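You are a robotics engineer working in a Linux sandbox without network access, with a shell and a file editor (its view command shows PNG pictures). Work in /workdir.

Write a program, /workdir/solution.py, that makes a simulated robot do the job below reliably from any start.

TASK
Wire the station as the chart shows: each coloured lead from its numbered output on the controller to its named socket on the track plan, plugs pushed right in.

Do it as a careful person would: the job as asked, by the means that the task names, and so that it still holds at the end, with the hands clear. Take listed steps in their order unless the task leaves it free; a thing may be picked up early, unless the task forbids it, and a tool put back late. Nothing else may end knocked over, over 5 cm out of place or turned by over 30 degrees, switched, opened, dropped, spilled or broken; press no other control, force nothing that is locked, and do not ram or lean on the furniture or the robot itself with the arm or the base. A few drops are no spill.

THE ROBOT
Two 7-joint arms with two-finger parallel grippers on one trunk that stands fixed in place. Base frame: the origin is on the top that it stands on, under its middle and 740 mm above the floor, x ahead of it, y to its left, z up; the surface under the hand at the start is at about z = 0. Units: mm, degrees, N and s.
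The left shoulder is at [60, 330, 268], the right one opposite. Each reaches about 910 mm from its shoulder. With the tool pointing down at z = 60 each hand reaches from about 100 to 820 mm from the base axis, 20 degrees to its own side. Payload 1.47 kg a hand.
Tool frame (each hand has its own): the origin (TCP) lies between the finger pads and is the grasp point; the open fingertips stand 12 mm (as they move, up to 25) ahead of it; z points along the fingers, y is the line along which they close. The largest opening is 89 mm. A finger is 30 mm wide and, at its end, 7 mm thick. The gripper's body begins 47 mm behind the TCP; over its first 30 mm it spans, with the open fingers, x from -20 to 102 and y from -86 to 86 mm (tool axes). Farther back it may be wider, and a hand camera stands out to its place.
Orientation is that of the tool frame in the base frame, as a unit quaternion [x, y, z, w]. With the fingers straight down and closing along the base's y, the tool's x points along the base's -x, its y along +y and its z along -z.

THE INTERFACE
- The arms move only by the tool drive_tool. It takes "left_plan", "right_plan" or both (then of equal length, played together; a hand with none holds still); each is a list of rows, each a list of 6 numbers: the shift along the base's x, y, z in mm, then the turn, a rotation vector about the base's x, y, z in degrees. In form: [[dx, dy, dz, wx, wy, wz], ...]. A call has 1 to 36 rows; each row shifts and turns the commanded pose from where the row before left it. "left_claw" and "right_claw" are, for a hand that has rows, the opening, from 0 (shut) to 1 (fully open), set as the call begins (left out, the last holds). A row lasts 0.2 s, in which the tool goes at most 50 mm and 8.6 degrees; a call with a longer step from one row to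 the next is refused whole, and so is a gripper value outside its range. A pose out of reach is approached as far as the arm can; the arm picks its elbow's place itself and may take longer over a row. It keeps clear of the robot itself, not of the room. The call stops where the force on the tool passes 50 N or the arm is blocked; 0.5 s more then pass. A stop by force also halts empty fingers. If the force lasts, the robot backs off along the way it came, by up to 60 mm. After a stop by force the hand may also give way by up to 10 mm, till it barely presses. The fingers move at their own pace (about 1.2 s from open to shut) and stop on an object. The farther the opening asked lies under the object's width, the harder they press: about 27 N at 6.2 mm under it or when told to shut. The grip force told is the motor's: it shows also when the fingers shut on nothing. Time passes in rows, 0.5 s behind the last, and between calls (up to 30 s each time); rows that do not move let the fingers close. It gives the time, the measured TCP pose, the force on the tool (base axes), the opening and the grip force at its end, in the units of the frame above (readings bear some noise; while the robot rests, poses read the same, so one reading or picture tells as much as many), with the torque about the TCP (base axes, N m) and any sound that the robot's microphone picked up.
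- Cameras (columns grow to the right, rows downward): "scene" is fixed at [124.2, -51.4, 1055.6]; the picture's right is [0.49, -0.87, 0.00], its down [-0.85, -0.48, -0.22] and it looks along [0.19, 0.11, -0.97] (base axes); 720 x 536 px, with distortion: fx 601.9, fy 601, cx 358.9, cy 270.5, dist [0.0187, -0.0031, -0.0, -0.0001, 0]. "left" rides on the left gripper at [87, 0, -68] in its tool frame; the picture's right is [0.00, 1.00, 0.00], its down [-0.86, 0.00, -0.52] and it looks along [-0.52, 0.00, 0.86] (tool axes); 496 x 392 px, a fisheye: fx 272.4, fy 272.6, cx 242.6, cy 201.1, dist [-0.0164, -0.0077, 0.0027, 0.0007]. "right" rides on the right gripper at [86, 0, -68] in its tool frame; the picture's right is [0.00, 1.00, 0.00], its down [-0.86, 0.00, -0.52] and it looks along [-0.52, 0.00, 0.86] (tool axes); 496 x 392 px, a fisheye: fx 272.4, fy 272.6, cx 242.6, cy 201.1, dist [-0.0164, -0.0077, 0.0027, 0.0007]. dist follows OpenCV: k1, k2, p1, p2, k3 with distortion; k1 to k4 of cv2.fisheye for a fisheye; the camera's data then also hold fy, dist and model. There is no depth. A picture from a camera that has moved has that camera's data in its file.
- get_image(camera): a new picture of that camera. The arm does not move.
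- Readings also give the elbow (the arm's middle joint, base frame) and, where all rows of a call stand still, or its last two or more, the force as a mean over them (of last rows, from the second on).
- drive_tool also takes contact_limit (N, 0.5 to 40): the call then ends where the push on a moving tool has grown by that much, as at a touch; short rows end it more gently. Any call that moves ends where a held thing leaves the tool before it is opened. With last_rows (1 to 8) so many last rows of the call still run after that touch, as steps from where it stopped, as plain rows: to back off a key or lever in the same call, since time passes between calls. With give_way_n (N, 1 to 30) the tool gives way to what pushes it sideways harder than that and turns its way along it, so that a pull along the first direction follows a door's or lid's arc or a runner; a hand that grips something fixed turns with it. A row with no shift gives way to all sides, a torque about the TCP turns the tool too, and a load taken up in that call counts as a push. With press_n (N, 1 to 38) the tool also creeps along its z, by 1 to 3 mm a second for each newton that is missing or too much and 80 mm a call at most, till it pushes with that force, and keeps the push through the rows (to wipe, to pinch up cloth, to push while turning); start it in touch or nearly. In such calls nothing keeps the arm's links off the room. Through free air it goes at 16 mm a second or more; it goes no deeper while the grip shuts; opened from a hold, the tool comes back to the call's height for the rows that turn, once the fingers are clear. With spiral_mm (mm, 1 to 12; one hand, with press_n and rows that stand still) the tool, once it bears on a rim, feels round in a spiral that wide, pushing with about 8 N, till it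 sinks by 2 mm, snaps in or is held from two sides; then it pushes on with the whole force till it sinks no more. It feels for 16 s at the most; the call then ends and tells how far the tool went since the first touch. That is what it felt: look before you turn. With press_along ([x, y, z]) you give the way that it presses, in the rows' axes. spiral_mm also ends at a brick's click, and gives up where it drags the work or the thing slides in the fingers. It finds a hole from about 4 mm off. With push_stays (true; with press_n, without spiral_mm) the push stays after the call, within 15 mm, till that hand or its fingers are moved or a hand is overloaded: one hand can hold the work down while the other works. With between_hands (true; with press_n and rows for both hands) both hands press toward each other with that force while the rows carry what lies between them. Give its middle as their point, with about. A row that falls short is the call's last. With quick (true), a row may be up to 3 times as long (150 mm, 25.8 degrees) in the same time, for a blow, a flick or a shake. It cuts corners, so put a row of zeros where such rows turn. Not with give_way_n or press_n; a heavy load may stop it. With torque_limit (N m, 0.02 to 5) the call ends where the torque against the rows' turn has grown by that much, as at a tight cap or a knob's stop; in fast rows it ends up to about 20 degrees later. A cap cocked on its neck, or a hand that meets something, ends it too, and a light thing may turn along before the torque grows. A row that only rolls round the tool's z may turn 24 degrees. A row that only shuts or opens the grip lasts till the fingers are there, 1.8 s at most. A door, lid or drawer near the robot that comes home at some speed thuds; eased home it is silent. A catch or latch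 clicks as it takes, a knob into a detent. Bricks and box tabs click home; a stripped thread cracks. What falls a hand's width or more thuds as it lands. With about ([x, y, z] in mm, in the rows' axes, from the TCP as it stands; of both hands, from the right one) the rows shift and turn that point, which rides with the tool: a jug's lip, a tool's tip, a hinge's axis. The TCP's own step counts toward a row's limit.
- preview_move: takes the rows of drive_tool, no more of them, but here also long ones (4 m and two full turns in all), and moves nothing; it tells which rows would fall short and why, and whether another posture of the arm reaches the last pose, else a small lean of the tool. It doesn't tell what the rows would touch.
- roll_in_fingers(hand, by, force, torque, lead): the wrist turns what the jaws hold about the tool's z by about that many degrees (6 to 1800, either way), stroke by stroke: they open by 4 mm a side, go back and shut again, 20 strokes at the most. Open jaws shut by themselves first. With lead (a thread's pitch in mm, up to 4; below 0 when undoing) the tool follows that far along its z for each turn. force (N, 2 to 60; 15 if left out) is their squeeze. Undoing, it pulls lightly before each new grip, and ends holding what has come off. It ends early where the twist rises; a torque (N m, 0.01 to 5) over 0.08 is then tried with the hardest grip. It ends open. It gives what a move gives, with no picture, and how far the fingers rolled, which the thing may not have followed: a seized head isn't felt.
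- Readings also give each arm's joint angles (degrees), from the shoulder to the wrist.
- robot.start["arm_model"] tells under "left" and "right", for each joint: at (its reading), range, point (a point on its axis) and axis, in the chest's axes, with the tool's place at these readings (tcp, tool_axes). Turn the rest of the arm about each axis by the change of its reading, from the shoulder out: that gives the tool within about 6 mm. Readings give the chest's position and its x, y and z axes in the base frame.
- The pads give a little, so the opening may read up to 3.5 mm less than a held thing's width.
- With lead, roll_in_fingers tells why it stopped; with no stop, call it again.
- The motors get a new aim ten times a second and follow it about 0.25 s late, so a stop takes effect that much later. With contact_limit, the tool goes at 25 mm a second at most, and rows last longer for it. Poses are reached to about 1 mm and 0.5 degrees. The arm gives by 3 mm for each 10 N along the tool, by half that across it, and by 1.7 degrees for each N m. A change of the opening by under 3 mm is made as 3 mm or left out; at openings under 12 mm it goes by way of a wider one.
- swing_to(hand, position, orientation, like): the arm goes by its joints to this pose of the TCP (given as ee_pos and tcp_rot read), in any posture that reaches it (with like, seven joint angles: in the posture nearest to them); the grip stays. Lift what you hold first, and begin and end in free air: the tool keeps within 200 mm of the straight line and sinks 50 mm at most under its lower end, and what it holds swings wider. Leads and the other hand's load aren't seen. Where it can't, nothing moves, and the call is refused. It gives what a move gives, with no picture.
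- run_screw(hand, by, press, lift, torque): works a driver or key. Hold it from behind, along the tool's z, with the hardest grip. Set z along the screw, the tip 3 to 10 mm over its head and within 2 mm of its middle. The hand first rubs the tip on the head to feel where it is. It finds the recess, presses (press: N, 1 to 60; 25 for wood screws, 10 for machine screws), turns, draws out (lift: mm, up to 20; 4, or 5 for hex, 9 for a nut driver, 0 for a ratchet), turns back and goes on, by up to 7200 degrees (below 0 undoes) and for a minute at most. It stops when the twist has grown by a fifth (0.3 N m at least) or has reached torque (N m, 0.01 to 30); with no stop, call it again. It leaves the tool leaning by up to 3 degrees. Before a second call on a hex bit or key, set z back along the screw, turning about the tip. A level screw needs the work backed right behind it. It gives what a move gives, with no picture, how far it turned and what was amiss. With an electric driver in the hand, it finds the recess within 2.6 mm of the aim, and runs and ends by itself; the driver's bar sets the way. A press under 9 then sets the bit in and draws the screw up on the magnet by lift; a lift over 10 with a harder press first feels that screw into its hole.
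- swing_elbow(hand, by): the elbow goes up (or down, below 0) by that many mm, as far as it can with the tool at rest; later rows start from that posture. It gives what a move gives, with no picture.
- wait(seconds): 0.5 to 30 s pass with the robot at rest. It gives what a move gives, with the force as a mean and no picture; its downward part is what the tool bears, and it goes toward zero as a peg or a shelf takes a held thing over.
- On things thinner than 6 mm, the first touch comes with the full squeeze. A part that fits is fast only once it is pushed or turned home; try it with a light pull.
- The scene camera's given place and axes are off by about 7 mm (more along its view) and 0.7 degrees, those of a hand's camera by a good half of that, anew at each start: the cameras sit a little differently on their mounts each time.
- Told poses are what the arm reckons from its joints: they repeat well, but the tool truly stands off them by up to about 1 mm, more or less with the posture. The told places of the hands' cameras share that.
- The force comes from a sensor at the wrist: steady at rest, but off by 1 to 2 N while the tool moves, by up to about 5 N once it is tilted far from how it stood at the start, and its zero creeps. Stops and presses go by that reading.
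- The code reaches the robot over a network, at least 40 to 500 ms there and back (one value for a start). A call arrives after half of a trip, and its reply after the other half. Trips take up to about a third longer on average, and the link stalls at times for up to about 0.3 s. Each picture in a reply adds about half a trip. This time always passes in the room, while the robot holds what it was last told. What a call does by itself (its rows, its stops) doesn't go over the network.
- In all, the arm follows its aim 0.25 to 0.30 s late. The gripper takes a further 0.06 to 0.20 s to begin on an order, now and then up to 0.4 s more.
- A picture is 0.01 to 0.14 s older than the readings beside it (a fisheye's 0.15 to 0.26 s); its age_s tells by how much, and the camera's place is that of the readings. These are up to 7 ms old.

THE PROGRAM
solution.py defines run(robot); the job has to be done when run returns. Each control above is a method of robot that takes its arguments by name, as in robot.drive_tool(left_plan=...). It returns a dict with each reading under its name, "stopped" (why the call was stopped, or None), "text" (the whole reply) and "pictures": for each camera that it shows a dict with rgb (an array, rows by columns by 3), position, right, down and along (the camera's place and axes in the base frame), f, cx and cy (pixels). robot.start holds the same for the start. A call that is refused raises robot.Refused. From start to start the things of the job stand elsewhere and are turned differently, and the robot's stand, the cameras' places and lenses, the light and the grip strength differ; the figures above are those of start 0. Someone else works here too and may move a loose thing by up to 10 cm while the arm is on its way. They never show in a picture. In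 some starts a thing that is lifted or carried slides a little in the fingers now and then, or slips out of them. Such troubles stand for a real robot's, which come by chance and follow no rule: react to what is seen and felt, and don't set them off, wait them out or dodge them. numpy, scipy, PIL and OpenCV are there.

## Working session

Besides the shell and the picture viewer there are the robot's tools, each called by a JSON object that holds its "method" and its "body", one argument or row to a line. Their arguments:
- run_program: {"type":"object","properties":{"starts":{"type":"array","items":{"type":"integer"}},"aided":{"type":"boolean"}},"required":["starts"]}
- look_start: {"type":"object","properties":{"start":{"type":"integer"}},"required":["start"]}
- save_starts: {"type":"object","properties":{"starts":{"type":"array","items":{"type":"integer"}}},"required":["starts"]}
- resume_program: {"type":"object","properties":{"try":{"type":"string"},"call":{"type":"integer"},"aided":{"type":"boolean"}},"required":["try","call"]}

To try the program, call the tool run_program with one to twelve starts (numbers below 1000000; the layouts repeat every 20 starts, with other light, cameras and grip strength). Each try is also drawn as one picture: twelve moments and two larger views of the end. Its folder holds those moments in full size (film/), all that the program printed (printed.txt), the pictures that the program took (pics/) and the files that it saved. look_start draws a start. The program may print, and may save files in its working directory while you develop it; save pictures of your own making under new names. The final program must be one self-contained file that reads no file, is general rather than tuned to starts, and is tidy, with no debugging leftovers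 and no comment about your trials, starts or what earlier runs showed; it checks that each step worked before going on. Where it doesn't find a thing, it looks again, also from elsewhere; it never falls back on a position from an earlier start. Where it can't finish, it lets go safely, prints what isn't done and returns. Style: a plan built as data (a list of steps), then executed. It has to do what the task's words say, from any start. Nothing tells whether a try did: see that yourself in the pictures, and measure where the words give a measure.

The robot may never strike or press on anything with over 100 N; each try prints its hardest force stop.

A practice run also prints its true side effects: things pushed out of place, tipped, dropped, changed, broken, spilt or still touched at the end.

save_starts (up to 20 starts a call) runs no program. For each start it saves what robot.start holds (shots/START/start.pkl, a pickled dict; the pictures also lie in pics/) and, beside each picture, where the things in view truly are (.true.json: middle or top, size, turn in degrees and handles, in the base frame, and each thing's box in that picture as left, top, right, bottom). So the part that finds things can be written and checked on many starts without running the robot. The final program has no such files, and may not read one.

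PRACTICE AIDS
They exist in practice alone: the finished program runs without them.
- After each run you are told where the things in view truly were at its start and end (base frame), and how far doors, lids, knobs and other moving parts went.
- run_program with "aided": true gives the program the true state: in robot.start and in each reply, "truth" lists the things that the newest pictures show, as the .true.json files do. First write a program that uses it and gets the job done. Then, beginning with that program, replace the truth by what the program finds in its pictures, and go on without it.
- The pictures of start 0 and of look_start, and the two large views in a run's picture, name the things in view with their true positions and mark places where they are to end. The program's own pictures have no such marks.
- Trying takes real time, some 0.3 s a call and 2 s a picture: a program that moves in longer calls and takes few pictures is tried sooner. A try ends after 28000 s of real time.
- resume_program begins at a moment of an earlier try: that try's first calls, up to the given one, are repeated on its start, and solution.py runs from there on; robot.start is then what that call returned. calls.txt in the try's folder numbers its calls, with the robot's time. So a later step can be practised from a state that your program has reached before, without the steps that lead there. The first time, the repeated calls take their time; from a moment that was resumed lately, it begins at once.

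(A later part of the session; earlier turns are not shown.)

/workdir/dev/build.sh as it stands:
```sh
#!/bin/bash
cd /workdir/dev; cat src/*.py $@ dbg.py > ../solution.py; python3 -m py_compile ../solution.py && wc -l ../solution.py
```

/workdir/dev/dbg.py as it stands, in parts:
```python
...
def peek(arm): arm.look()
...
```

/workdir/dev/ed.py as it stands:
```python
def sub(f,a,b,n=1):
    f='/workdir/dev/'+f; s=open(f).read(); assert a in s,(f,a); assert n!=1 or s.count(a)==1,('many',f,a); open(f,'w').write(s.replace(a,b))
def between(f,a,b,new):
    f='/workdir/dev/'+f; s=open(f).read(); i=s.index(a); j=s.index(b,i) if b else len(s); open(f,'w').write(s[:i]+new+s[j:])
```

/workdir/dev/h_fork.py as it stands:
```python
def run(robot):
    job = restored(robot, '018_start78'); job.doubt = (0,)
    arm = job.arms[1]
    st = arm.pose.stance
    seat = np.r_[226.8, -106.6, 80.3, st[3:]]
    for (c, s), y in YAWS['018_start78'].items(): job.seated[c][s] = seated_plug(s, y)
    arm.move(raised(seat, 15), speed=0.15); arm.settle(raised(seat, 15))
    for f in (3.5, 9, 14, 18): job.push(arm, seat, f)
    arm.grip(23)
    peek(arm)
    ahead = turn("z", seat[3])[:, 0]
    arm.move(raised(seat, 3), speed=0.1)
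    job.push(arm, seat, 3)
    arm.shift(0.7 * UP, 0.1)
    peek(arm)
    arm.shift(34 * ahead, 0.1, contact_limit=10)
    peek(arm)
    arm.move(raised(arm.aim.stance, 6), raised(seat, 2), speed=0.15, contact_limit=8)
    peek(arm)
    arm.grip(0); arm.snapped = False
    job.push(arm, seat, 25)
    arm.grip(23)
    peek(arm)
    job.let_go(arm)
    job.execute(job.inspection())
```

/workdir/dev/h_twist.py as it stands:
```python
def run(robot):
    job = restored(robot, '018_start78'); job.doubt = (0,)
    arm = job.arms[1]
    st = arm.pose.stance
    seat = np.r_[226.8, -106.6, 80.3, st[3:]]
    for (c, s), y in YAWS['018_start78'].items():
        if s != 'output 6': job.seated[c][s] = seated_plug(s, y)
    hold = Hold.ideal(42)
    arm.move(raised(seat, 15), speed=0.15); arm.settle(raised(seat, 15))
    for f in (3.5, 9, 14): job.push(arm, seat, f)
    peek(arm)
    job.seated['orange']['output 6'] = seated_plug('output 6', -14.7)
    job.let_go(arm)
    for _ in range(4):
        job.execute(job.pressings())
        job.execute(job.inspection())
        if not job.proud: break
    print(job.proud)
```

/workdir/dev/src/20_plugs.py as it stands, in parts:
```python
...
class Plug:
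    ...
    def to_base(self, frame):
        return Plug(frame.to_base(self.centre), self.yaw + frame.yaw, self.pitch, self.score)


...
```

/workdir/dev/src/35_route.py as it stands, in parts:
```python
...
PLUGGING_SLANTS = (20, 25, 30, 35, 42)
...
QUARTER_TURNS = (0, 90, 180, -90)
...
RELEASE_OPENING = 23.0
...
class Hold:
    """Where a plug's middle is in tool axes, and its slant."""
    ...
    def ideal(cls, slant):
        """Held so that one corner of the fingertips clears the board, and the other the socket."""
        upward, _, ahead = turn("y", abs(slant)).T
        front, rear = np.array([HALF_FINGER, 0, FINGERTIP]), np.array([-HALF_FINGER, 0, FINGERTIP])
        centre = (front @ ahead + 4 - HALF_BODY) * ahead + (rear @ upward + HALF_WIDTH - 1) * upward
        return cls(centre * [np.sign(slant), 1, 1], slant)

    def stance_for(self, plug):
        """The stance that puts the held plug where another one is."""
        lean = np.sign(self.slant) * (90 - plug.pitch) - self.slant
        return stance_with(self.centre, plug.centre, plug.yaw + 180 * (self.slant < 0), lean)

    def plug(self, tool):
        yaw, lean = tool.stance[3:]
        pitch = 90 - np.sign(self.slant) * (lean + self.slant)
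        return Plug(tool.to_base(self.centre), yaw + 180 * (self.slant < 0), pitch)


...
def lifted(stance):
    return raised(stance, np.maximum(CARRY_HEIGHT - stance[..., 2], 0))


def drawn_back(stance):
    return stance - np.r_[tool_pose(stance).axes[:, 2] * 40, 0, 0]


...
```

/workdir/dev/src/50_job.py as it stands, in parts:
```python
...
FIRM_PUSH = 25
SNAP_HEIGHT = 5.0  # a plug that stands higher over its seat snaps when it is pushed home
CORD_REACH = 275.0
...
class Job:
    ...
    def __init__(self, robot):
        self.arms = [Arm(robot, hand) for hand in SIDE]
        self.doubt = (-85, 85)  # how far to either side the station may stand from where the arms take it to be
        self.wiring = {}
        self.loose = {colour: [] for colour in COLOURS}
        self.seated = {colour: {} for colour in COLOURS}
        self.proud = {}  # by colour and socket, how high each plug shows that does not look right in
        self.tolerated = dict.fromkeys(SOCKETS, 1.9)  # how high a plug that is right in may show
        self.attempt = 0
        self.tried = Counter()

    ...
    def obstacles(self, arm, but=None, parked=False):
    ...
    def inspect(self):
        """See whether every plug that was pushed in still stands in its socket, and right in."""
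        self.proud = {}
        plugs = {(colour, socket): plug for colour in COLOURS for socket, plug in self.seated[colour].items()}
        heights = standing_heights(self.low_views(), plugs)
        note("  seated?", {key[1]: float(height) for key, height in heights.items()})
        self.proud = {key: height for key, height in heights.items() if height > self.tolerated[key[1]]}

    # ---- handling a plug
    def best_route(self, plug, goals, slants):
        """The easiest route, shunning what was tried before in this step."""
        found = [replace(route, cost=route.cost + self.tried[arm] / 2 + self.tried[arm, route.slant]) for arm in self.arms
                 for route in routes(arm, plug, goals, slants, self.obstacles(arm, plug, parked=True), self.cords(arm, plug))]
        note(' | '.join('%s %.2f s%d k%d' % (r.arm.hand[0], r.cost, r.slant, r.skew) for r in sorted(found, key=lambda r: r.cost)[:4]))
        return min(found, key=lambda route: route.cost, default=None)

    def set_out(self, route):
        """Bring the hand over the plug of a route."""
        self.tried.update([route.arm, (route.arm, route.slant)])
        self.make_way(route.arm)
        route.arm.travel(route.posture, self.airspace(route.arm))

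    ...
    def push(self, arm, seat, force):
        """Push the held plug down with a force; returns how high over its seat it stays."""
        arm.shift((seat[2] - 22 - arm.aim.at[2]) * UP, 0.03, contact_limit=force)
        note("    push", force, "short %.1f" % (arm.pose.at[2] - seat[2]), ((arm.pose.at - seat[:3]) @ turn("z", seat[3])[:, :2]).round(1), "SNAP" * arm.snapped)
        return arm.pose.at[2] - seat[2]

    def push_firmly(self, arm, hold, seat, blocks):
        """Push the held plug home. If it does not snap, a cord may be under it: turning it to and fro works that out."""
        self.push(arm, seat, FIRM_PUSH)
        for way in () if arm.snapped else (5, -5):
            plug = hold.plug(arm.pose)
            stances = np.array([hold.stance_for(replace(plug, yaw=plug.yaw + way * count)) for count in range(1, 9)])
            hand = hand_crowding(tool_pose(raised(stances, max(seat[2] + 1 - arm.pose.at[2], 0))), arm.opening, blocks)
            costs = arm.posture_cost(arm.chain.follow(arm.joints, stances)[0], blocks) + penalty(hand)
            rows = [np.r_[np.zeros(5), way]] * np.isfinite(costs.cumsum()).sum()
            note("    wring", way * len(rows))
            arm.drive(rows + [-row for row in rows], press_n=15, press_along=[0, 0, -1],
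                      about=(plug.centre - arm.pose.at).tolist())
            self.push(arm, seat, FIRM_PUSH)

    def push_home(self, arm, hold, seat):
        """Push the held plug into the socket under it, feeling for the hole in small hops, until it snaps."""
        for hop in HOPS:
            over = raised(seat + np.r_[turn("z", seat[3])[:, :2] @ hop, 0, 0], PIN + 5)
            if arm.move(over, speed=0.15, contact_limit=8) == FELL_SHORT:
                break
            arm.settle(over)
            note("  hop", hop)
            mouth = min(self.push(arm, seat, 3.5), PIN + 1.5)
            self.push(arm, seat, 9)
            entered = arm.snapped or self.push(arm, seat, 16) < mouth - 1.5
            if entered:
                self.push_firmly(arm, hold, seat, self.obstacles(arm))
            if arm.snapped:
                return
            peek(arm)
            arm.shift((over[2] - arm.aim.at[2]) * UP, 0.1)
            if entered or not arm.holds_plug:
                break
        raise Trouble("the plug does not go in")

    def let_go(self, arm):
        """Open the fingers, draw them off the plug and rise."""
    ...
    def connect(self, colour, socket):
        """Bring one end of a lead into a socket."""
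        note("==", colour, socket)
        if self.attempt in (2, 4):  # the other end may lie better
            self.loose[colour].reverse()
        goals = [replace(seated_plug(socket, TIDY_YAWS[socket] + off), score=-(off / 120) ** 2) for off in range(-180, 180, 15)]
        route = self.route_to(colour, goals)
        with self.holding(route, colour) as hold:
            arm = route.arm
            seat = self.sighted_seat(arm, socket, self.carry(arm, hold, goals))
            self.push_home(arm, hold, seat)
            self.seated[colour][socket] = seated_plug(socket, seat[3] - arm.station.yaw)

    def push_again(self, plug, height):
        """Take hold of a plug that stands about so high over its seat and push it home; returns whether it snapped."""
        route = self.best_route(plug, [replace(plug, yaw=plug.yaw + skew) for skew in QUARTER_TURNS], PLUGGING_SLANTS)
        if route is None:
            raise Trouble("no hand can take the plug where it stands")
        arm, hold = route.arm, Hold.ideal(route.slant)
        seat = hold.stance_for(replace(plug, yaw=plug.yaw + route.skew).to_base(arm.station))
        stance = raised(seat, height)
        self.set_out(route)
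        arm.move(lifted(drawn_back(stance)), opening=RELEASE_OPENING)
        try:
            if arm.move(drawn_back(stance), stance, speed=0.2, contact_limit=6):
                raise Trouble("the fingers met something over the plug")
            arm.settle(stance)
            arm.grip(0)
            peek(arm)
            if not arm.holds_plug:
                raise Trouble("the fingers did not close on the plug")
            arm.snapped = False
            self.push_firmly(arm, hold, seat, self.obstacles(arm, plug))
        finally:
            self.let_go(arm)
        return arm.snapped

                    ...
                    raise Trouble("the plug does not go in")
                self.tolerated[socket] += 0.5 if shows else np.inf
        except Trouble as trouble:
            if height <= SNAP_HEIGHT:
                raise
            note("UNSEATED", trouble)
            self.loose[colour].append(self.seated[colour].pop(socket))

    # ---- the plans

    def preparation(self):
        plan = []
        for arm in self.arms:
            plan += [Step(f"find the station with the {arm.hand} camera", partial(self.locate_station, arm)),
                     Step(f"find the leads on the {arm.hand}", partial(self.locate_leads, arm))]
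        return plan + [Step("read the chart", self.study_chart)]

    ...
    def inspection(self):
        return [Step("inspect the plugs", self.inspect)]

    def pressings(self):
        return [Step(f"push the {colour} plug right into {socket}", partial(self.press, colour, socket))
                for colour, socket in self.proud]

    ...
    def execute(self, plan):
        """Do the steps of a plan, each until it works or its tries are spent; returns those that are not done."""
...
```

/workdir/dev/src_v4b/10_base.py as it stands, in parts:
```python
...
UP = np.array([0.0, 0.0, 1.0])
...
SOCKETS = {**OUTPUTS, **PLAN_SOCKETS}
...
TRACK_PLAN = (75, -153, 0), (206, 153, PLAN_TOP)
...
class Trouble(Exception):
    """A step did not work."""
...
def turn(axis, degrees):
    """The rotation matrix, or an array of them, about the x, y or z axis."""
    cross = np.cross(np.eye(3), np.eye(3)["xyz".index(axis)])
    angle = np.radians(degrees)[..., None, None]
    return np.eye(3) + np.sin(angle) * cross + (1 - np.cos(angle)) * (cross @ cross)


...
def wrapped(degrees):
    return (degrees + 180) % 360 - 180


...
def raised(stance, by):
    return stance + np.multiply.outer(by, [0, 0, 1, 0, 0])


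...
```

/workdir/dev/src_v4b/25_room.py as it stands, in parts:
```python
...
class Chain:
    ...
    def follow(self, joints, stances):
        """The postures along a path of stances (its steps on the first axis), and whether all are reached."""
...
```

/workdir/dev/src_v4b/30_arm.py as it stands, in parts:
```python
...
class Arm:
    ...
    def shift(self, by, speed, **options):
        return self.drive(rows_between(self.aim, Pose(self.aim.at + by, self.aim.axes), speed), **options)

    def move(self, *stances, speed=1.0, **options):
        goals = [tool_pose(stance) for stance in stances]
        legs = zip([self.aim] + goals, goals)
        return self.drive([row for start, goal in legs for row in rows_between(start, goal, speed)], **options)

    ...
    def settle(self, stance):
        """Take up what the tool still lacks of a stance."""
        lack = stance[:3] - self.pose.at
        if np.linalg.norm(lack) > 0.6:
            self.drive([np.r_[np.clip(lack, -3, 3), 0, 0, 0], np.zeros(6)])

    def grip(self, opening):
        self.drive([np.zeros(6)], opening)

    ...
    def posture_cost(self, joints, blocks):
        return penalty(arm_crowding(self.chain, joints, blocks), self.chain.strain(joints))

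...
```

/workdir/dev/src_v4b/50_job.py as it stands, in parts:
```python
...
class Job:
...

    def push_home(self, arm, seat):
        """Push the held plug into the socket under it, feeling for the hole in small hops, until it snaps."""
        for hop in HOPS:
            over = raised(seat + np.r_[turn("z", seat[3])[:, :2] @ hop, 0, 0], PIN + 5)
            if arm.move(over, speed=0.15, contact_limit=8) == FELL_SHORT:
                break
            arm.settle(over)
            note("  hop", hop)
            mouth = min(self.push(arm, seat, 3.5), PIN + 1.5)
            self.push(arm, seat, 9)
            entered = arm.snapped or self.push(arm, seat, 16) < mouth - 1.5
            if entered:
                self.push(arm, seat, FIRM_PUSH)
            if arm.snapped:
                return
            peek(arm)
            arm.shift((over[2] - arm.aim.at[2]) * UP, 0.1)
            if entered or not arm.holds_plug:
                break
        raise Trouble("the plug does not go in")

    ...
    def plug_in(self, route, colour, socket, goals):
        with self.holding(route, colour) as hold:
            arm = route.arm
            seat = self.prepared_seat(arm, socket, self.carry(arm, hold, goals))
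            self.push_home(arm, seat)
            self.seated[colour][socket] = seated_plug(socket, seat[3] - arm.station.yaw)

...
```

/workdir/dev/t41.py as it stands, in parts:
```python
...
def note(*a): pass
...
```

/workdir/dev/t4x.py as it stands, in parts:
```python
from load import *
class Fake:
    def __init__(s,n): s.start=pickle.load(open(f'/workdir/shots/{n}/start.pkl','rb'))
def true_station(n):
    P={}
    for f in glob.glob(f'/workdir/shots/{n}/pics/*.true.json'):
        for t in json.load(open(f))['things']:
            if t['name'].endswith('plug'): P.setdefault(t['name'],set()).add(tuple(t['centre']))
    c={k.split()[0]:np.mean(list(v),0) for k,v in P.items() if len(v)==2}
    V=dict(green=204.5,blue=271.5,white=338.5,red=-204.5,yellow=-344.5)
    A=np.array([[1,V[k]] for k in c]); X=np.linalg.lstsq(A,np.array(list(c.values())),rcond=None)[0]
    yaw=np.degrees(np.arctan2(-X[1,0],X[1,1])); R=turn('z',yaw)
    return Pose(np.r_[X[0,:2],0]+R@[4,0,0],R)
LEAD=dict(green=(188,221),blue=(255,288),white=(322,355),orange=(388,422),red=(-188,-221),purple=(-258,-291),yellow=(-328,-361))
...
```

View /tmp/a.png

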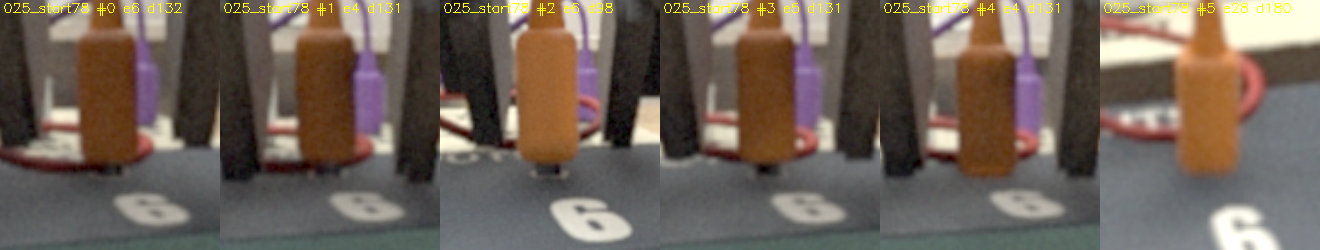

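```bash
cd /workdir/dev; python3 - <<'EOF'
from ed import *
between('src/50_job.py','    def push_firmly(','    def push_home(','')
sub('src/50_job.py','def push_home(self, arm, hold, seat)','def push_home(self, arm, seat)')
sub('src/50_job.py','self.push_home(arm, hold, seat)','self.push_home(arm, seat)')
sub('src/50_job.py','self.push_firmly(arm, hold, seat, self.obstacles(arm))','self.push(arm, seat, FIRM_PUSH)')
between('src/50_job.py','    def push_again(','    # ---- the plans','''    def comb(self, arm, seat, way):
        """With the open fingers astride a plug, slide their tips forward (1) or back (-1) over the surface."""
        start, end = [seat, seat + np.r_[36 * turn("z", seat[3])[:, 0], 0, 0]][::way]
        postures, reached = arm.chain.follow(arm.joints, [start, end])
        if reached and np.isfinite(arm.posture_cost(postures, self.obstacles(arm))).all():
            note("  comb", way)
            if not arm.move(raised(start, 3), speed=0.15, contact_limit=6):
                self.push(arm, seat, 3)
                arm.shift(0.7 * UP, 0.1)
                arm.shift(end[:3] - start[:3], 0.1, contact_limit=6)
                peek(arm)
                arm.shift(6 * UP, 0.1, contact_limit=6)

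    def push_again(self, plug, height, way):
        """Comb any cord out from under a standing plug (1: toward the gap) and push it home; returns whether it snapped."""
        route = self.best_route(plug, [replace(plug, yaw=plug.yaw + skew) for skew in QUARTER_TURNS], PLUGGING_SLANTS)
        if route is None:
            raise Trouble("no hand can take the plug where it stands")
        arm, yaw = route.arm, plug.yaw + route.skew
        seat = Hold.ideal(route.slant).stance_for(replace(plug, yaw=yaw).to_base(arm.station))
        stance = raised(seat, height)
        self.set_out(route)
        arm.move(lifted(drawn_back(stance)), opening=RELEASE_OPENING)
        try:
            if not arm.move(drawn_back(stance), stance, speed=0.2, contact_limit=6) and height <= SNAP_HEIGHT:
                faces_gap = (abs(wrapped(yaw)) < 90) == (plug.centre[0] < TRACK_PLAN[0][0])
                self.comb(arm, seat, way if faces_gap else -way)
            if arm.move(stance, speed=0.2, contact_limit=6):
                raise Trouble("the fingers met something over the plug")
            arm.settle(stance)
            arm.grip(0)
            peek(arm)
            if not arm.holds_plug:
                raise Trouble("the fingers did not close on the plug")
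            arm.snapped = False
            self.push(arm, seat, FIRM_PUSH)
        finally:
            self.let_go(arm)
        return arm.snapped

    def press(self, colour, socket):
        """Push home a plug that does not look right in. If it may be out and is not felt in place, it counts as loose."""
        note("== press", colour, socket)
        height = self.proud[colour, socket]
        shows = np.isfinite(height)
        try:
            snapped = self.push_again(self.seated[colour][socket], height if shows else 2, (-1) ** self.pressed[socket])
            if shows and height > SNAP_HEIGHT and not snapped:
                raise Trouble("the plug does not go in")
            self.pressed[socket] += 1
        except Trouble as trouble:
            if height <= SNAP_HEIGHT:
                raise
            note("UNSEATED", trouble)
            self.loose[colour].append(self.seated[colour].pop(socket))

''')
sub('src/50_job.py','''        self.tolerated = dict.fromkeys(SOCKETS, 1.9)  # how high a plug that is right in may show
''','''        self.pressed = Counter()  # by socket, how often its plug was felt in place and pushed again
''')
sub('src/50_job.py','''        self.proud = {key: height for key, height in heights.items() if height > self.tolerated[key[1]]}
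''','''        for (colour, socket), height in heights.items():
            pressed = self.pressed[socket]
            if height >= PROUD_HEIGHT + 0.5 * (pressed > 1) and (np.isfinite(height) or not pressed):
                self.proud[colour, socket] = height
''')
sub('src/50_job.py','SNAP_HEIGHT = 5.0','PROUD_HEIGHT = 2.0\nSNAP_HEIGHT = 5.0')
sub('src/50_job.py','for _ in range(4):\n            job.execute(job.pressings())','for _ in range(5):\n            job.execute(job.pressings())')
sub('h_twist.py','(3.5, 9, 14)','(3.5, 9, 14, 18)')
sub('h_twist.py','    print(job.proud)',"""    print(job.proud)
    job.proud = {('white', 'EAST'): 2.0, ('red', 'MAIN'): 2.0, ('yellow', 'output 2'): 2.0, ('yellow', 'YARD'): 2.0, ('blue', 'LOOP'): 2.0}
    job.pressed['output 2'] = 1
    print([s.purpose for s in job.execute(job.pressings())])
    job.execute(job.inspection())
    print(job.proud)""")
EOF
./build.sh h_state.py h_twist.py
```

```text
1499 ../solution.py
```

{"method": "resume_program", "body": {
  "try": "018_start78",
  "call": 544
}}

```text
start 78: the program ran to its end; ended at 1401 s after 266 calls; force stops 0; side effects: none; picture: runs/026_start78/film.png
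truly, at the start (base frame, mm): red lead middle [340.0, -244.0, 14.0]; red plug middle [231.0, -217.0, 18.0], turned 85.0 degrees; red plug middle [228.0, -250.0, 18.0], turned 85.0 degrees; blue lead middle [383.0, 232.0, 14.0]; blue plug middle [275.0, 258.0, 18.0], turned 85.0 degrees; blue plug middle [272.0, 225.0, 18.0], turned 85.0 degrees; yellow lead middle [327.0, -384.0, 14.0]; yellow plug middle [219.0, -357.0, 18.0], turned 85.0 degrees; yellow plug middle [216.0, -389.0, 18.0], turned 85.0 degrees; green lead middle [377.0, 165.0, 14.0]; green plug middle [269.0, 191.0, 18.0], turned 85.0 degrees; green plug middle [266.0, 158.0, 18.0], turned 85.0 degrees; white lead middle [389.0, 298.0, 14.0]; white plug middle [281.0, 325.0, 18.0], turned 85.0 degrees; white plug middle [278.0, 292.0, 18.0], turned 85.0 degrees; purple lead middle [333.0, -314.0, 14.0]
truly, at the end (base frame, mm): red lead middle [295.0, -73.0, 70.0]; red plug middle [367.0, -41.0, 52.0], turned 10.0 degrees; red plug middle [258.0, 12.0, 61.0], turned 114.0 degrees; blue lead middle [370.0, 29.0, 69.0]; blue plug middle [407.0, -39.0, 52.0], turned -20.0 degrees; blue plug middle [266.0, 95.0, 61.0], turned 83.0 degrees; yellow lead middle [326.0, -72.0, 92.0]; yellow plug middle [427.0, -131.0, 51.0], turned 9.0 degrees; yellow plug middle [262.0, 54.0, 61.0], turned 99.0 degrees; green lead middle [330.0, 7.0, 66.0]; green plug middle [251.0, -72.0, 61.0], turned -35.0 degrees; green plug middle [375.0, 44.0, 52.0], turned 39.0 degrees; white lead middle [353.0, -75.0, 64.0]; white plug middle [359.0, -125.0, 51.0], turned 9.0 degrees; white plug middle [255.0, -30.0, 62.0], turned 70.0 degrees; purple lead middle [341.0, -121.0, 76.0]
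{}
[]
{('white', 'output 4'): np.float64(2.0)}
cpu 8 t 1401 calls 266
```

```bash
cd /workdir/dev; grep -E "push|press|comb|TROUBLE|UNSEAT|Error|seated|^[lr] " ../runs/026_start78/trace.txt | cut -c1-250
```

```text
    push 3.5 short 10.4 [0.1 0.3] 
    push 9 short 6.7 [0.4 0.5] 
    push 14 short 4.1 [0.  0.4] 
    push 18 short 4.1 [-0.4  0.8] SNAP
  seated? {'MAIN': -2.0, 'output 3': 0.0, 'LAMPS': 0.0, 'output 6': 3.5, 'YARD': -0.5, 'output 2': 0.0, 'WEST': 0.5, 'output 5': 0.0, 'output 1': -1.0, 'LOOP': 0.5, 'output 7': -1.5, 'SIGNAL': 0.5, 'output 4': 1.0, 'EAST': 1.0}
== press orange output 6
l 0.20 s35 k0 | l 0.22 s30 k0 | l 0.23 s42 k0 | r 0.24 s42 k0
  comb 1
    push 3 short -3.9 [ 0.1 -0.3] 
    push 25 short -0.7 [-0.2 -0.1] 
  seated? {'MAIN': -2.0, 'output 3': 0.0, 'LAMPS': 0.0, 'output 6': 0.0, 'YARD': 0.0, 'output 2': 0.0, 'WEST': 0.5, 'output 5': 0.5, 'output 1': -1.0, 'LOOP': 0.5, 'output 7': -1.0, 'SIGNAL': 1.0, 'output 4': 1.0, 'EAST': 1.0}
== press white EAST
r 0.19 s20 k0 | r 0.39 s25 k0 | l 0.40 s20 k0 | l 0.57 s25 k0
  comb -1
    push 3 short -3.6 [35.  -0.1] SNAP
    push 25 short 1.5 [-1.3  0.2] 
== press red MAIN
r 0.20 s20 k0 | r 0.31 s25 k0 | l 0.38 s20 k0 | r 0.43 s30 k0
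TROUBLE the fingers met something over the plug
== press red MAIN
l 0.38 s20 k0 | l 0.47 s25 k0 | l 0.58 s30 k0 | l 0.65 s35 k0
  comb -1
    push 3 short -3.7 [35.8 -1.2] 
    push 25 short 1.2 [-0.6 -0.1] 
== press yellow output 2
r 0.23 s30 k0 | l 0.24 s30 k0 | r 0.26 s25 k0 | l 0.28 s25 k0
  comb -1
    push 3 short -3.7 [35.3 -0.5] 
    push 25 short 2.2 [0.5 0.7] 
== press yellow YARD
r 0.28 s25 k0 | r 0.32 s20 k0 | r 0.43 s30 k0 | l 0.49 s25 k0
  comb -1
    push 3 short -3.6 [35.3 -0.5] 
    push 25 short 2.4 [-1.2  0.1] 
== press blue LOOP
r 0.39 s20 k0 | r 0.43 s25 k0 | r 0.46 s30 k0 | r 0.57 s35 k0
  comb 1
    push 3 short -3.7 [0.4 0.2] 
    push 25 short 2.0 [-0.1  0.1] 
  seated? {'MAIN': -2.0, 'output 3': -0.5, 'LAMPS': 0.0, 'output 6': 0.0, 'YARD': 0.5, 'output 2': 0.0, 'WEST': 0.0, 'output 5': 0.0, 'output 1': -1.0, 'LOOP': 1.0, 'output 7': -1.0, 'SIGNAL': 1.0, 'output 4': 2.0, 'EAST': 0.5}
```

```bash
cd /workdir/dev; rm -rf src_v5; cp -r src src_v5; ./build.sh; python3 dry.py 7 | tail -2
```

```text
1467 ../solution.py
The station is wired.
7 22s  MA:l.2/0    3:r.5/75   WE:r.3/-15  5:l.2/45   1:l1.3/45   LO:l1.0/0    7:l.2/15   SI:l.1/30   4:l.9/-15  EA:l.4/0    YA:r.9/-90  2:r.2/0    LA:l.6/0    6:l1.1/30  
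```

{"method": "run_program", "body": {
  "starts": [82,83,87,91,93,94,97,99,90,98,86,80]
}}

```text
start 82: the program ran to its end; ended at 1120 s after 599 calls; force stops 0; side effects: none; picture: runs/027_start82/film.png
truly, at the start (base frame, mm): red lead middle [358.0, -242.0, 14.0]; red plug middle [248.0, -224.0, 18.0], turned 89.0 degrees; red plug middle [247.0, -257.0, 18.0], turned 89.0 degrees; blue lead middle [363.0, 235.0, 14.0]; blue plug middle [253.0, 253.0, 18.0], turned 89.0 degrees; blue plug middle [253.0, 220.0, 18.0], turned 89.0 degrees; yellow lead middle [356.0, -382.0, 14.0]; yellow plug middle [246.0, -364.0, 18.0], turned 89.0 degrees; yellow plug middle [246.0, -397.0, 18.0], turned 89.0 degrees; green lead middle [363.0, 168.0, 14.0]; green plug middle [253.0, 186.0, 18.0], turned 89.0 degrees; green plug middle [252.0, 153.0, 18.0], turned 89.0 degrees; white lead middle [364.0, 302.0, 14.0]; white plug middle [254.0, 320.0, 18.0], turned 89.0 degrees; white plug middle [254.0, 287.0, 18.0], turned 89.0 degrees; purple lead middle [357.0, -312.0, 14.0]
truly, at the end (base frame, mm): red lead middle [305.0, -72.0, 76.0]; red plug middle [369.0, -37.0, 51.0], turned 63.0 degrees; red plug middle [257.0, 6.0, 61.0], turned 119.0 degrees; blue lead middle [361.0, 34.0, 69.0]; blue plug middle [409.0, -33.0, 51.0], turned -16.0 degrees; blue plug middle [257.0, 90.0, 61.0], turned 103.0 degrees; yellow lead middle [325.0, -72.0, 102.0]; yellow plug middle [436.0, -123.0, 51.0], turned 14.0 degrees; yellow plug middle [257.0, 48.0, 61.0], turned 105.0 degrees; green lead middle [324.0, 13.0, 67.0]; green plug middle [255.0, -78.0, 61.0], turned 1.0 degrees; green plug middle [370.0, 48.0, 51.0], turned 45.0 degrees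; white lead middle [353.0, -52.0, 91.0]; white plug middle [368.0, -122.0, 51.0], turned 29.0 degrees; white plug middle [256.0, -36.0, 62.0], turned 104.0 degrees; purple lead middle [350.0, -120.0, 78.0]
The station is wired.
cpu 44 t 1120 calls 585

start 83: the program ran to its end; ended at 1058 s after 610 calls; force stops 0; side effects: none; picture: runs/027_start83/film.png
truly, at the start (base frame, mm): red lead middle [309.0, -141.0, 14.0]; red plug middle [199.0, -122.0, 18.0], turned 89.0 degrees; red plug middle [198.0, -155.0, 18.0], turned 89.0 degrees; blue lead middle [317.0, 336.0, 14.0]; blue plug middle [207.0, 355.0, 18.0], turned 89.0 degrees; blue plug middle [207.0, 322.0, 18.0], turned 89.0 degrees; yellow lead middle [307.0, -281.0, 14.0]; yellow plug middle [197.0, -262.0, 18.0], turned 89.0 degrees; yellow plug middle [196.0, -295.0, 18.0], turned 89.0 degrees; green lead middle [316.0, 269.0, 14.0]; green plug middle [206.0, 288.0, 18.0], turned 89.0 degrees; green plug middle [206.0, 255.0, 18.0], turned 89.0 degrees; white lead middle [318.0, 403.0, 14.0]; white plug middle [209.0, 422.0, 18.0], turned 89.0 degrees; white plug middle [208.0, 389.0, 18.0], turned 89.0 degrees; purple lead middle [308.0, -211.0, 14.0]
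truly, at the end (base frame, mm): red lead middle [270.0, 35.0, 62.0]; red plug middle [321.0, 64.0, 51.0], turned 93.0 degrees; red plug middle [209.0, 108.0, 61.0], turned 148.0 degrees; blue lead middle [311.0, 133.0, 66.0]; blue plug middle [361.0, 68.0, 51.0], turned -16.0 degrees; blue plug middle [210.0, 192.0, 61.0], turned 148.0 degrees; yellow lead middle [278.0, 30.0, 98.0]; yellow plug middle [388.0, -22.0, 51.0], turned 13.0 degrees; yellow plug middle [210.0, 150.0, 61.0], turned 104.0 degrees; green lead middle [271.0, 122.0, 74.0]; green plug middle [208.0, 24.0, 61.0], turned 133.0 degrees; green plug middle [323.0, 149.0, 51.0], turned 29.0 degrees; white lead middle [306.0, 48.0, 84.0]; white plug middle [320.0, -21.0, 51.0], turned 14.0 degrees; white plug middle [208.0, 66.0, 61.0], turned 89.0 degrees; purple lead middle [291.0, -8.0, 80.0]
The station is wired.
cpu 45 t 1058 calls 596

start 87: the program ran to its end; ended at 1911 s after 1209 calls; force stops 0; side effects: none; picture: runs/027_start87/film.png
truly, at the start (base frame, mm): red lead middle [288.0, -150.0, 14.0]; red plug middle [178.0, -133.0, 18.0], turned 90.0 degrees; red plug middle [178.0, -166.0, 18.0], turned 90.0 degrees; blue lead middle [288.0, 327.0, 14.0]; blue plug middle [178.0, 344.0, 18.0], turned 90.0 degrees; blue plug middle [178.0, 311.0, 18.0], turned 90.0 degrees; yellow lead middle [289.0, -290.0, 14.0]; yellow plug middle [178.0, -273.0, 18.0], turned 90.0 degrees; yellow plug middle [178.0, -306.0, 18.0], turned 90.0 degrees; green lead middle [288.0, 260.0, 14.0]; green plug middle [178.0, 277.0, 18.0], turned 90.0 degrees; green plug middle [178.0, 244.0, 18.0], turned 90.0 degrees; white lead middle [288.0, 394.0, 14.0]; white plug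 middle [178.0, 411.0, 18.0], turned 90.0 degrees; white plug middle [178.0, 378.0, 18.0], turned 90.0 degrees; purple lead middle [289.0, -220.0, 14.0]
truly, at the end (base frame, mm): red lead middle [230.0, 15.0, 73.0]; red plug middle [297.0, 55.0, 52.0], turned 63.0 degrees; red plug middle [184.0, 97.0, 61.0], turned 89.0 degrees; blue lead middle [294.0, 126.0, 71.0]; blue plug middle [337.0, 60.0, 51.0], turned 30.0 degrees; blue plug middle [184.0, 181.0, 61.0], turned 134.0 degrees; yellow lead middle [258.0, 20.0, 83.0]; yellow plug middle [365.0, -30.0, 52.0], turned 75.0 degrees; yellow plug middle [184.0, 139.0, 61.0], turned 105.0 degrees; green lead middle [219.0, 70.0, 75.0]; green plug middle [183.0, 13.0, 62.0], turned 47.0 degrees; green plug middle [297.0, 140.0, 51.0], turned 76.0 degrees; white lead middle [203.0, 182.0, 73.0]; white plug middle [183.0, 55.0, 62.0], turned 165.0 degrees; white plug middle [159.0, 329.0, 18.0], turned -161.0 degrees; purple lead middle [276.0, -28.0, 74.0]
Not done: plug the white lead into EAST
cpu 100 t 1911 calls 1196

start 91: the program ran to its end; ended at 1035 s after 595 calls; force stops 0; side effects: none; picture: runs/027_start91/film.png
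truly, at the start (base frame, mm): red lead middle [351.0, -249.0, 14.0]; red plug middle [242.0, -228.0, 18.0], turned 88.0 degrees; red plug middle [240.0, -261.0, 18.0], turned 88.0 degrees; blue lead middle [371.0, 228.0, 14.0]; blue plug middle [262.0, 249.0, 18.0], turned 88.0 degrees; blue plug middle [261.0, 216.0, 18.0], turned 88.0 degrees; yellow lead middle [345.0, -389.0, 14.0]; yellow plug middle [236.0, -368.0, 18.0], turned 88.0 degrees; yellow plug middle [234.0, -401.0, 18.0], turned 88.0 degrees; green lead middle [368.0, 160.0, 14.0]; green plug middle [259.0, 182.0, 18.0], turned 88.0 degrees; green plug middle [258.0, 149.0, 18.0], turned 88.0 degrees; white lead middle [374.0, 294.0, 14.0]; white plug middle [265.0, 316.0, 18.0], turned 88.0 degrees; white plug middle [263.0, 283.0, 18.0], turned 88.0 degrees; purple lead middle [348.0, -319.0, 14.0]
truly, at the end (base frame, mm): red lead middle [315.0, -76.0, 66.0]; red plug middle [368.0, -45.0, 51.0], turned 77.0 degrees; red plug middle [257.0, 2.0, 61.0], turned 117.0 degrees; blue lead middle [369.0, 22.0, 72.0]; blue plug middle [408.0, -41.0, 51.0], turned -18.0 degrees; blue plug middle [261.0, 86.0, 61.0], turned 102.0 degrees; yellow lead middle [324.0, -78.0, 98.0]; yellow plug middle [433.0, -132.0, 51.0], turned 12.0 degrees; yellow plug middle [259.0, 44.0, 62.0], turned 103.0 degrees; green lead middle [325.0, 8.0, 68.0]; green plug middle [254.0, -82.0, 62.0], turned -2.0 degrees; green plug middle [372.0, 40.0, 52.0], turned 43.0 degrees; white lead middle [353.0, -59.0, 87.0]; white plug middle [365.0, -129.0, 51.0], turned 28.0 degrees; white plug middle [256.0, -40.0, 61.0], turned 102.0 degrees; purple lead middle [337.0, -117.0, 88.0]
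The station is wired.
cpu 44 t 1035 calls 581

start 93: the program ran to its end; ended at 1047 s after 609 calls; force stops 0; side effects: none; picture: runs/027_start93/film.png
truly, at the start (base frame, mm): red lead middle [322.0, -197.0, 14.0]; red plug middle [212.0, -182.0, 18.0], turned 91.0 degrees; red plug middle [212.0, -215.0, 18.0], turned 91.0 degrees; blue lead middle [316.0, 280.0, 14.0]; blue plug middle [206.0, 295.0, 18.0], turned 91.0 degrees; blue plug middle [206.0, 262.0, 18.0], turned 91.0 degrees; yellow lead middle [324.0, -338.0, 14.0]; yellow plug middle [214.0, -322.0, 18.0], turned 91.0 degrees; yellow plug middle [214.0, -355.0, 18.0], turned 91.0 degrees; green lead middle [317.0, 213.0, 14.0]; green plug middle [207.0, 228.0, 18.0], turned 91.0 degrees; green plug middle [207.0, 195.0, 18.0], turned 91.0 degrees; white lead middle [315.0, 347.0, 14.0]; white plug middle [205.0, 362.0, 18.0], turned 91.0 degrees; white plug middle [205.0, 329.0, 18.0], turned 91.0 degrees; purple lead middle [323.0, -268.0, 14.0]
truly, at the end (base frame, mm): red lead middle [266.0, -35.0, 98.0]; red plug middle [328.0, 8.0, 51.0], turned 64.0 degrees; red plug middle [215.0, 48.0, 61.0], turned 75.0 degrees; blue lead middle [325.0, 85.0, 71.0]; blue plug middle [368.0, 13.0, 52.0], turned 30.0 degrees; blue plug middle [214.0, 132.0, 61.0], turned 105.0 degrees; yellow lead middle [282.0, -29.0, 104.0]; yellow plug middle [397.0, -76.0, 51.0], turned 15.0 degrees; yellow plug middle [214.0, 90.0, 61.0], turned 90.0 degrees; green lead middle [284.0, 58.0, 68.0]; green plug middle [216.0, -36.0, 61.0], turned 16.0 degrees; green plug middle [327.0, 93.0, 51.0], turned 46.0 degrees; white lead middle [317.0, -11.0, 90.0]; white plug middle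 [329.0, -77.0, 52.0], turned 31.0 degrees; white plug middle [215.0, 6.0, 61.0], turned 120.0 degrees; purple lead middle [308.0, -73.0, 76.0]
The station is wired.
cpu 44 t 1046 calls 595

start 94: the program ran to its end; ended at 1058 s after 642 calls; force stops 0; side effects: none; picture: runs/027_start94/film.png
truly, at the start (base frame, mm): red lead middle [288.0, -250.0, 14.0]; red plug middle [178.0, -233.0, 18.0], turned 90.0 degrees; red plug middle [178.0, -266.0, 18.0], turned 90.0 degrees; blue lead middle [288.0, 227.0, 14.0]; blue plug middle [178.0, 244.0, 18.0], turned 90.0 degrees; blue plug middle [178.0, 211.0, 18.0], turned 90.0 degrees; yellow lead middle [289.0, -390.0, 14.0]; yellow plug middle [178.0, -373.0, 18.0], turned 90.0 degrees; yellow plug middle [178.0, -406.0, 18.0], turned 90.0 degrees; green lead middle [288.0, 160.0, 14.0]; green plug middle [178.0, 177.0, 18.0], turned 90.0 degrees; green plug middle [178.0, 144.0, 18.0], turned 90.0 degrees; white lead middle [288.0, 294.0, 14.0]; white plug middle [178.0, 311.0, 18.0], turned 90.0 degrees; white plug middle [178.0, 278.0, 18.0], turned 90.0 degrees; purple lead middle [289.0, -320.0, 14.0]
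truly, at the end (base frame, mm): red lead middle [233.0, -79.0, 71.0]; red plug middle [297.0, -45.0, 51.0], turned 65.0 degrees; red plug middle [184.0, -3.0, 61.0], turned 120.0 degrees; blue lead middle [287.0, 25.0, 70.0]; blue plug middle [337.0, -40.0, 51.0], turned -16.0 degrees; blue plug middle [184.0, 81.0, 61.0], turned 75.0 degrees; yellow lead middle [252.0, -83.0, 98.0]; yellow plug middle [365.0, -130.0, 51.0], turned 14.0 degrees; yellow plug middle [184.0, 39.0, 61.0], turned 76.0 degrees; green lead middle [249.0, -4.0, 60.0]; green plug middle [184.0, -87.0, 61.0], turned -75.0 degrees; green plug middle [297.0, 40.0, 52.0], turned 45.0 degrees; white lead middle [282.0, -61.0, 82.0]; white plug middle [297.0, -130.0, 51.0], turned 15.0 degrees; white plug middle [184.0, -45.0, 61.0], turned 105.0 degrees; purple lead middle [274.0, -131.0, 74.0]
The station is wired.
cpu 48 t 1058 calls 620

start 97: the program ran to its end; ended at 1233 s after 638 calls; force stops 0; side effects: none; picture: runs/027_start97/film.png
truly, at the start (base frame, mm): red lead middle [392.0, -87.0, 14.0]; red plug middle [281.0, -76.0, 18.0], turned 93.0 degrees; red plug middle [283.0, -109.0, 18.0], turned 93.0 degrees; blue lead middle [368.0, 390.0, 14.0]; blue plug middle [258.0, 400.0, 18.0], turned 93.0 degrees; blue plug middle [259.0, 367.0, 18.0], turned 93.0 degrees; yellow lead middle [399.0, -227.0, 14.0]; yellow plug middle [288.0, -216.0, 18.0], turned 93.0 degrees; yellow plug middle [290.0, -249.0, 18.0], turned 93.0 degrees; green lead middle [372.0, 322.0, 14.0]; green plug middle [261.0, 334.0, 18.0], turned 93.0 degrees; green plug middle [263.0, 301.0, 18.0], turned 93.0 degrees; white lead middle [365.0, 456.0, 14.0]; white plug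 middle [254.0, 467.0, 18.0], turned 93.0 degrees; white plug middle [256.0, 434.0, 18.0], turned 93.0 degrees; purple lead middle [396.0, -157.0, 14.0]
truly, at the end (base frame, mm): red lead middle [341.0, 84.0, 67.0]; red plug middle [391.0, 118.0, 52.0], turned 81.0 degrees; red plug middle [276.0, 154.0, 61.0], turned 138.0 degrees; blue lead middle [384.0, 190.0, 68.0]; blue plug middle [430.0, 125.0, 52.0], turned 17.0 degrees; blue plug middle [272.0, 238.0, 61.0], turned 152.0 degrees; yellow lead middle [350.0, 83.0, 99.0]; yellow plug middle [463.0, 37.0, 51.0], turned 17.0 degrees; yellow plug middle [274.0, 196.0, 61.0], turned 107.0 degrees; green lead middle [344.0, 166.0, 70.0]; green plug middle [280.0, 71.0, 61.0], turned 19.0 degrees; green plug middle [386.0, 203.0, 51.0], turned 48.0 degrees; white lead middle [377.0, 103.0, 88.0]; white plug middle [395.0, 34.0, 52.0], turned 33.0 degrees; white plug middle [278.0, 113.0, 62.0], turned 108.0 degrees; purple lead middle [365.0, 44.0, 89.0]
The station is wired.
cpu 47 t 1233 calls 623

start 99: the program ran to its end; ended at 1060 s after 609 calls; force stops 0; side effects: none; picture: runs/027_start99/film.png
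truly, at the start (base frame, mm): red lead middle [316.0, -201.0, 14.0]; red plug middle [207.0, -182.0, 18.0], turned 88.0 degrees; red plug middle [206.0, -215.0, 18.0], turned 88.0 degrees; blue lead middle [329.0, 276.0, 14.0]; blue plug middle [220.0, 295.0, 18.0], turned 88.0 degrees; blue plug middle [219.0, 262.0, 18.0], turned 88.0 degrees; yellow lead middle [313.0, -342.0, 14.0]; yellow plug middle [203.0, -322.0, 18.0], turned 88.0 degrees; yellow plug middle [202.0, -355.0, 18.0], turned 88.0 degrees; green lead middle [328.0, 208.0, 14.0]; green plug middle [218.0, 228.0, 18.0], turned 88.0 degrees; green plug middle [217.0, 195.0, 18.0], turned 88.0 degrees; white lead middle [331.0, 342.0, 14.0]; white plug middle [222.0, 362.0, 18.0], turned 88.0 degrees; white plug middle [221.0, 329.0, 18.0], turned 88.0 degrees; purple lead middle [315.0, -272.0, 14.0]
truly, at the end (base frame, mm): red lead middle [267.0, -37.0, 99.0]; red plug middle [331.0, 3.0, 51.0], turned 63.0 degrees; red plug middle [219.0, 48.0, 61.0], turned 73.0 degrees; blue lead middle [330.0, 73.0, 68.0]; blue plug middle [371.0, 7.0, 51.0], turned -17.0 degrees; blue plug middle [221.0, 132.0, 61.0], turned 102.0 degrees; yellow lead middle [284.0, -32.0, 104.0]; yellow plug middle [396.0, -84.0, 51.0], turned 13.0 degrees; yellow plug middle [220.0, 90.0, 62.0], turned 88.0 degrees; green lead middle [286.0, 55.0, 67.0]; green plug middle [217.0, -35.0, 61.0], turned 14.0 degrees; green plug middle [333.0, 88.0, 51.0], turned 44.0 degrees; white lead middle [318.0, -14.0, 90.0]; white plug middle [328.0, -82.0, 51.0], turned 29.0 degrees; white plug middle [218.0, 6.0, 61.0], turned 118.0 degrees; purple lead middle [306.0, -75.0, 78.0]
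The station is wired.
cpu 46 t 1060 calls 595

start 90: the program ran to its end; ended at 1098 s after 614 calls; force stops 0; side effects: none; picture: runs/027_start90/film.png
truly, at the start (base frame, mm): red lead middle [349.0, -238.0, 14.0]; red plug middle [239.0, -221.0, 18.0], turned 90.0 degrees; red plug middle [239.0, -254.0, 18.0], turned 90.0 degrees; blue lead middle [351.0, 239.0, 14.0]; blue plug middle [241.0, 256.0, 18.0], turned 90.0 degrees; blue plug middle [241.0, 223.0, 18.0], turned 90.0 degrees; yellow lead middle [348.0, -378.0, 14.0]; yellow plug middle [238.0, -361.0, 18.0], turned 90.0 degrees; yellow plug middle [238.0, -394.0, 18.0], turned 90.0 degrees; green lead middle [351.0, 172.0, 14.0]; green plug middle [241.0, 189.0, 18.0], turned 90.0 degrees; green plug middle [241.0, 156.0, 18.0], turned 90.0 degrees; white lead middle [351.0, 306.0, 14.0]; white plug middle [241.0, 323.0, 18.0], turned 90.0 degrees; white plug middle [241.0, 290.0, 18.0], turned 90.0 degrees; purple lead middle [349.0, -308.0, 14.0]
truly, at the end (base frame, mm): red lead middle [304.0, -64.0, 65.0]; red plug middle [358.0, -33.0, 51.0], turned 64.0 degrees; red plug middle [246.0, 9.0, 61.0], turned 120.0 degrees; blue lead middle [356.0, 35.0, 70.0]; blue plug middle [399.0, -28.0, 51.0], turned -15.0 degrees; blue plug middle [246.0, 93.0, 61.0], turned 89.0 degrees; yellow lead middle [321.0, -66.0, 105.0]; yellow plug middle [426.0, -118.0, 51.0], turned 15.0 degrees; yellow plug middle [246.0, 51.0, 61.0], turned 121.0 degrees; green lead middle [311.0, 18.0, 66.0]; green plug middle [245.0, -74.0, 61.0], turned 1.0 degrees; green plug middle [359.0, 52.0, 51.0], turned 45.0 degrees; white lead middle [342.0, -54.0, 76.0]; white plug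 middle [358.0, -118.0, 51.0], turned 15.0 degrees; white plug middle [246.0, -33.0, 61.0], turned 105.0 degrees; purple lead middle [343.0, -114.0, 92.0]
The station is wired.
cpu 42 t 1098 calls 600

start 98: the program ran to its end; ended at 1140 s after 594 calls; force stops 0; side effects: none; picture: runs/027_start98/film.png
truly, at the start (base frame, mm): red lead middle [340.0, -244.0, 14.0]; red plug middle [232.0, -217.0, 18.0], turned 85.0 degrees; red plug middle [229.0, -250.0, 18.0], turned 85.0 degrees; blue lead middle [383.0, 232.0, 14.0]; blue plug middle [275.0, 258.0, 18.0], turned 85.0 degrees; blue plug middle [272.0, 225.0, 18.0], turned 85.0 degrees; yellow lead middle [327.0, -383.0, 14.0]; yellow plug middle [219.0, -357.0, 18.0], turned 85.0 degrees; yellow plug middle [216.0, -389.0, 18.0], turned 85.0 degrees; green lead middle [377.0, 165.0, 14.0]; green plug middle [269.0, 191.0, 18.0], turned 85.0 degrees; green plug middle [266.0, 158.0, 18.0], turned 85.0 degrees; white lead middle [389.0, 298.0, 14.0]; white plug middle [281.0, 325.0, 18.0], turned 85.0 degrees; white plug middle [278.0, 292.0, 18.0], turned 85.0 degrees; purple lead middle [334.0, -314.0, 14.0]
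truly, at the end (base frame, mm): red lead middle [314.0, -69.0, 68.0]; red plug middle [367.0, -40.0, 52.0], turned 73.0 degrees; red plug middle [258.0, 12.0, 61.0], turned 114.0 degrees; blue lead middle [371.0, 29.0, 67.0]; blue plug middle [407.0, -39.0, 51.0], turned -20.0 degrees; blue plug middle [266.0, 95.0, 61.0], turned 99.0 degrees; yellow lead middle [321.0, -71.0, 101.0]; yellow plug middle [427.0, -131.0, 51.0], turned 10.0 degrees; yellow plug middle [262.0, 54.0, 61.0], turned 100.0 degrees; green lead middle [329.0, 13.0, 70.0]; green plug middle [251.0, -72.0, 61.0], turned 10.0 degrees; green plug middle [375.0, 44.0, 51.0], turned 40.0 degrees; white lead middle [349.0, -53.0, 92.0]; white plug middle [359.0, -125.0, 51.0], turned 25.0 degrees; white plug middle [255.0, -30.0, 62.0], turned 100.0 degrees; purple lead middle [332.0, -111.0, 88.0]
The station is wired.
cpu 47 t 1140 calls 580

start 86: the program ran to its end; ended at 1206 s after 623 calls; force stops 0; side effects: none; picture: runs/027_start86/film.png
truly, at the start (base frame, mm): red lead middle [369.0, -147.0, 14.0]; red plug middle [259.0, -126.0, 18.0], turned 88.0 degrees; red plug middle [258.0, -159.0, 18.0], turned 88.0 degrees; blue lead middle [387.0, 330.0, 14.0]; blue plug middle [278.0, 351.0, 18.0], turned 88.0 degrees; blue plug middle [277.0, 318.0, 18.0], turned 88.0 degrees; yellow lead middle [363.0, -287.0, 14.0]; yellow plug middle [254.0, -266.0, 18.0], turned 88.0 degrees; yellow plug middle [252.0, -299.0, 18.0], turned 88.0 degrees; green lead middle [385.0, 263.0, 14.0]; green plug middle [276.0, 284.0, 18.0], turned 88.0 degrees; green plug middle [274.0, 251.0, 18.0], turned 88.0 degrees; white lead middle [390.0, 397.0, 14.0]; white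 plug middle [281.0, 418.0, 18.0], turned 88.0 degrees; white plug middle [280.0, 385.0, 18.0], turned 88.0 degrees; purple lead middle [366.0, -217.0, 14.0]
truly, at the end (base frame, mm): red lead middle [333.0, 26.0, 67.0]; red plug middle [386.0, 58.0, 51.0], turned 76.0 degrees; red plug middle [274.0, 104.0, 61.0], turned 117.0 degrees; blue lead middle [385.0, 131.0, 69.0]; blue plug middle [426.0, 61.0, 51.0], turned 12.0 degrees; blue plug middle [278.0, 188.0, 61.0], turned 132.0 degrees; yellow lead middle [342.0, 24.0, 100.0]; yellow plug middle [450.0, -30.0, 52.0], turned 11.0 degrees; yellow plug middle [276.0, 146.0, 61.0], turned 102.0 degrees; green lead middle [345.0, 108.0, 70.0]; green plug middle [271.0, 20.0, 61.0], turned -2.0 degrees; green plug middle [389.0, 143.0, 52.0], turned 42.0 degrees; white lead middle [370.0, 44.0, 88.0]; white plug middle [382.0, -27.0, 51.0], turned 28.0 degrees; white plug middle [273.0, 62.0, 61.0], turned 103.0 degrees; purple lead middle [354.0, -12.0, 91.0]
The station is wired.
cpu 47 t 1206 calls 609

start 80: the program ran to its end; ended at 1090 s after 595 calls; force stops 0; side effects: none; picture: runs/027_start80/film.png
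truly, at the start (base frame, mm): red lead middle [347.0, -247.0, 14.0]; red plug middle [237.0, -226.0, 18.0], turned 88.0 degrees; red plug middle [236.0, -259.0, 18.0], turned 88.0 degrees; blue lead middle [366.0, 230.0, 14.0]; blue plug middle [257.0, 250.0, 18.0], turned 88.0 degrees; blue plug middle [255.0, 217.0, 18.0], turned 88.0 degrees; yellow lead middle [341.0, -388.0, 14.0]; yellow plug middle [232.0, -366.0, 18.0], turned 88.0 degrees; yellow plug middle [231.0, -399.0, 18.0], turned 88.0 degrees; green lead middle [363.0, 162.0, 14.0]; green plug middle [254.0, 183.0, 18.0], turned 88.0 degrees; green plug middle [253.0, 150.0, 18.0], turned 88.0 degrees; white lead middle [369.0, 296.0, 14.0]; white plug middle [259.0, 317.0, 18.0], turned 88.0 degrees; white plug middle [258.0, 284.0, 18.0], turned 88.0 degrees; purple lead middle [344.0, -318.0, 14.0]
truly, at the end (base frame, mm): red lead middle [301.0, -78.0, 83.0]; red plug middle [364.0, -43.0, 51.0], turned 62.0 degrees; red plug middle [253.0, 3.0, 61.0], turned 118.0 degrees; blue lead middle [364.0, 26.0, 68.0]; blue plug middle [404.0, -40.0, 51.0], turned -17.0 degrees; blue plug middle [256.0, 87.0, 61.0], turned 102.0 degrees; yellow lead middle [319.0, -75.0, 102.0]; yellow plug middle [428.0, -131.0, 51.0], turned 13.0 degrees; yellow plug middle [254.0, 45.0, 61.0], turned 117.0 degrees; green lead middle [322.0, 8.0, 67.0]; green plug middle [249.0, -80.0, 61.0], turned -1.0 degrees; green plug middle [367.0, 42.0, 51.0], turned 43.0 degrees; white lead middle [347.0, -58.0, 93.0]; white plug middle [360.0, -128.0, 51.0], turned 28.0 degrees; white plug middle [251.0, -38.0, 61.0], turned 102.0 degrees; purple lead middle [339.0, -124.0, 77.0]
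The station is wired.
cpu 44 t 1090 calls 581
```

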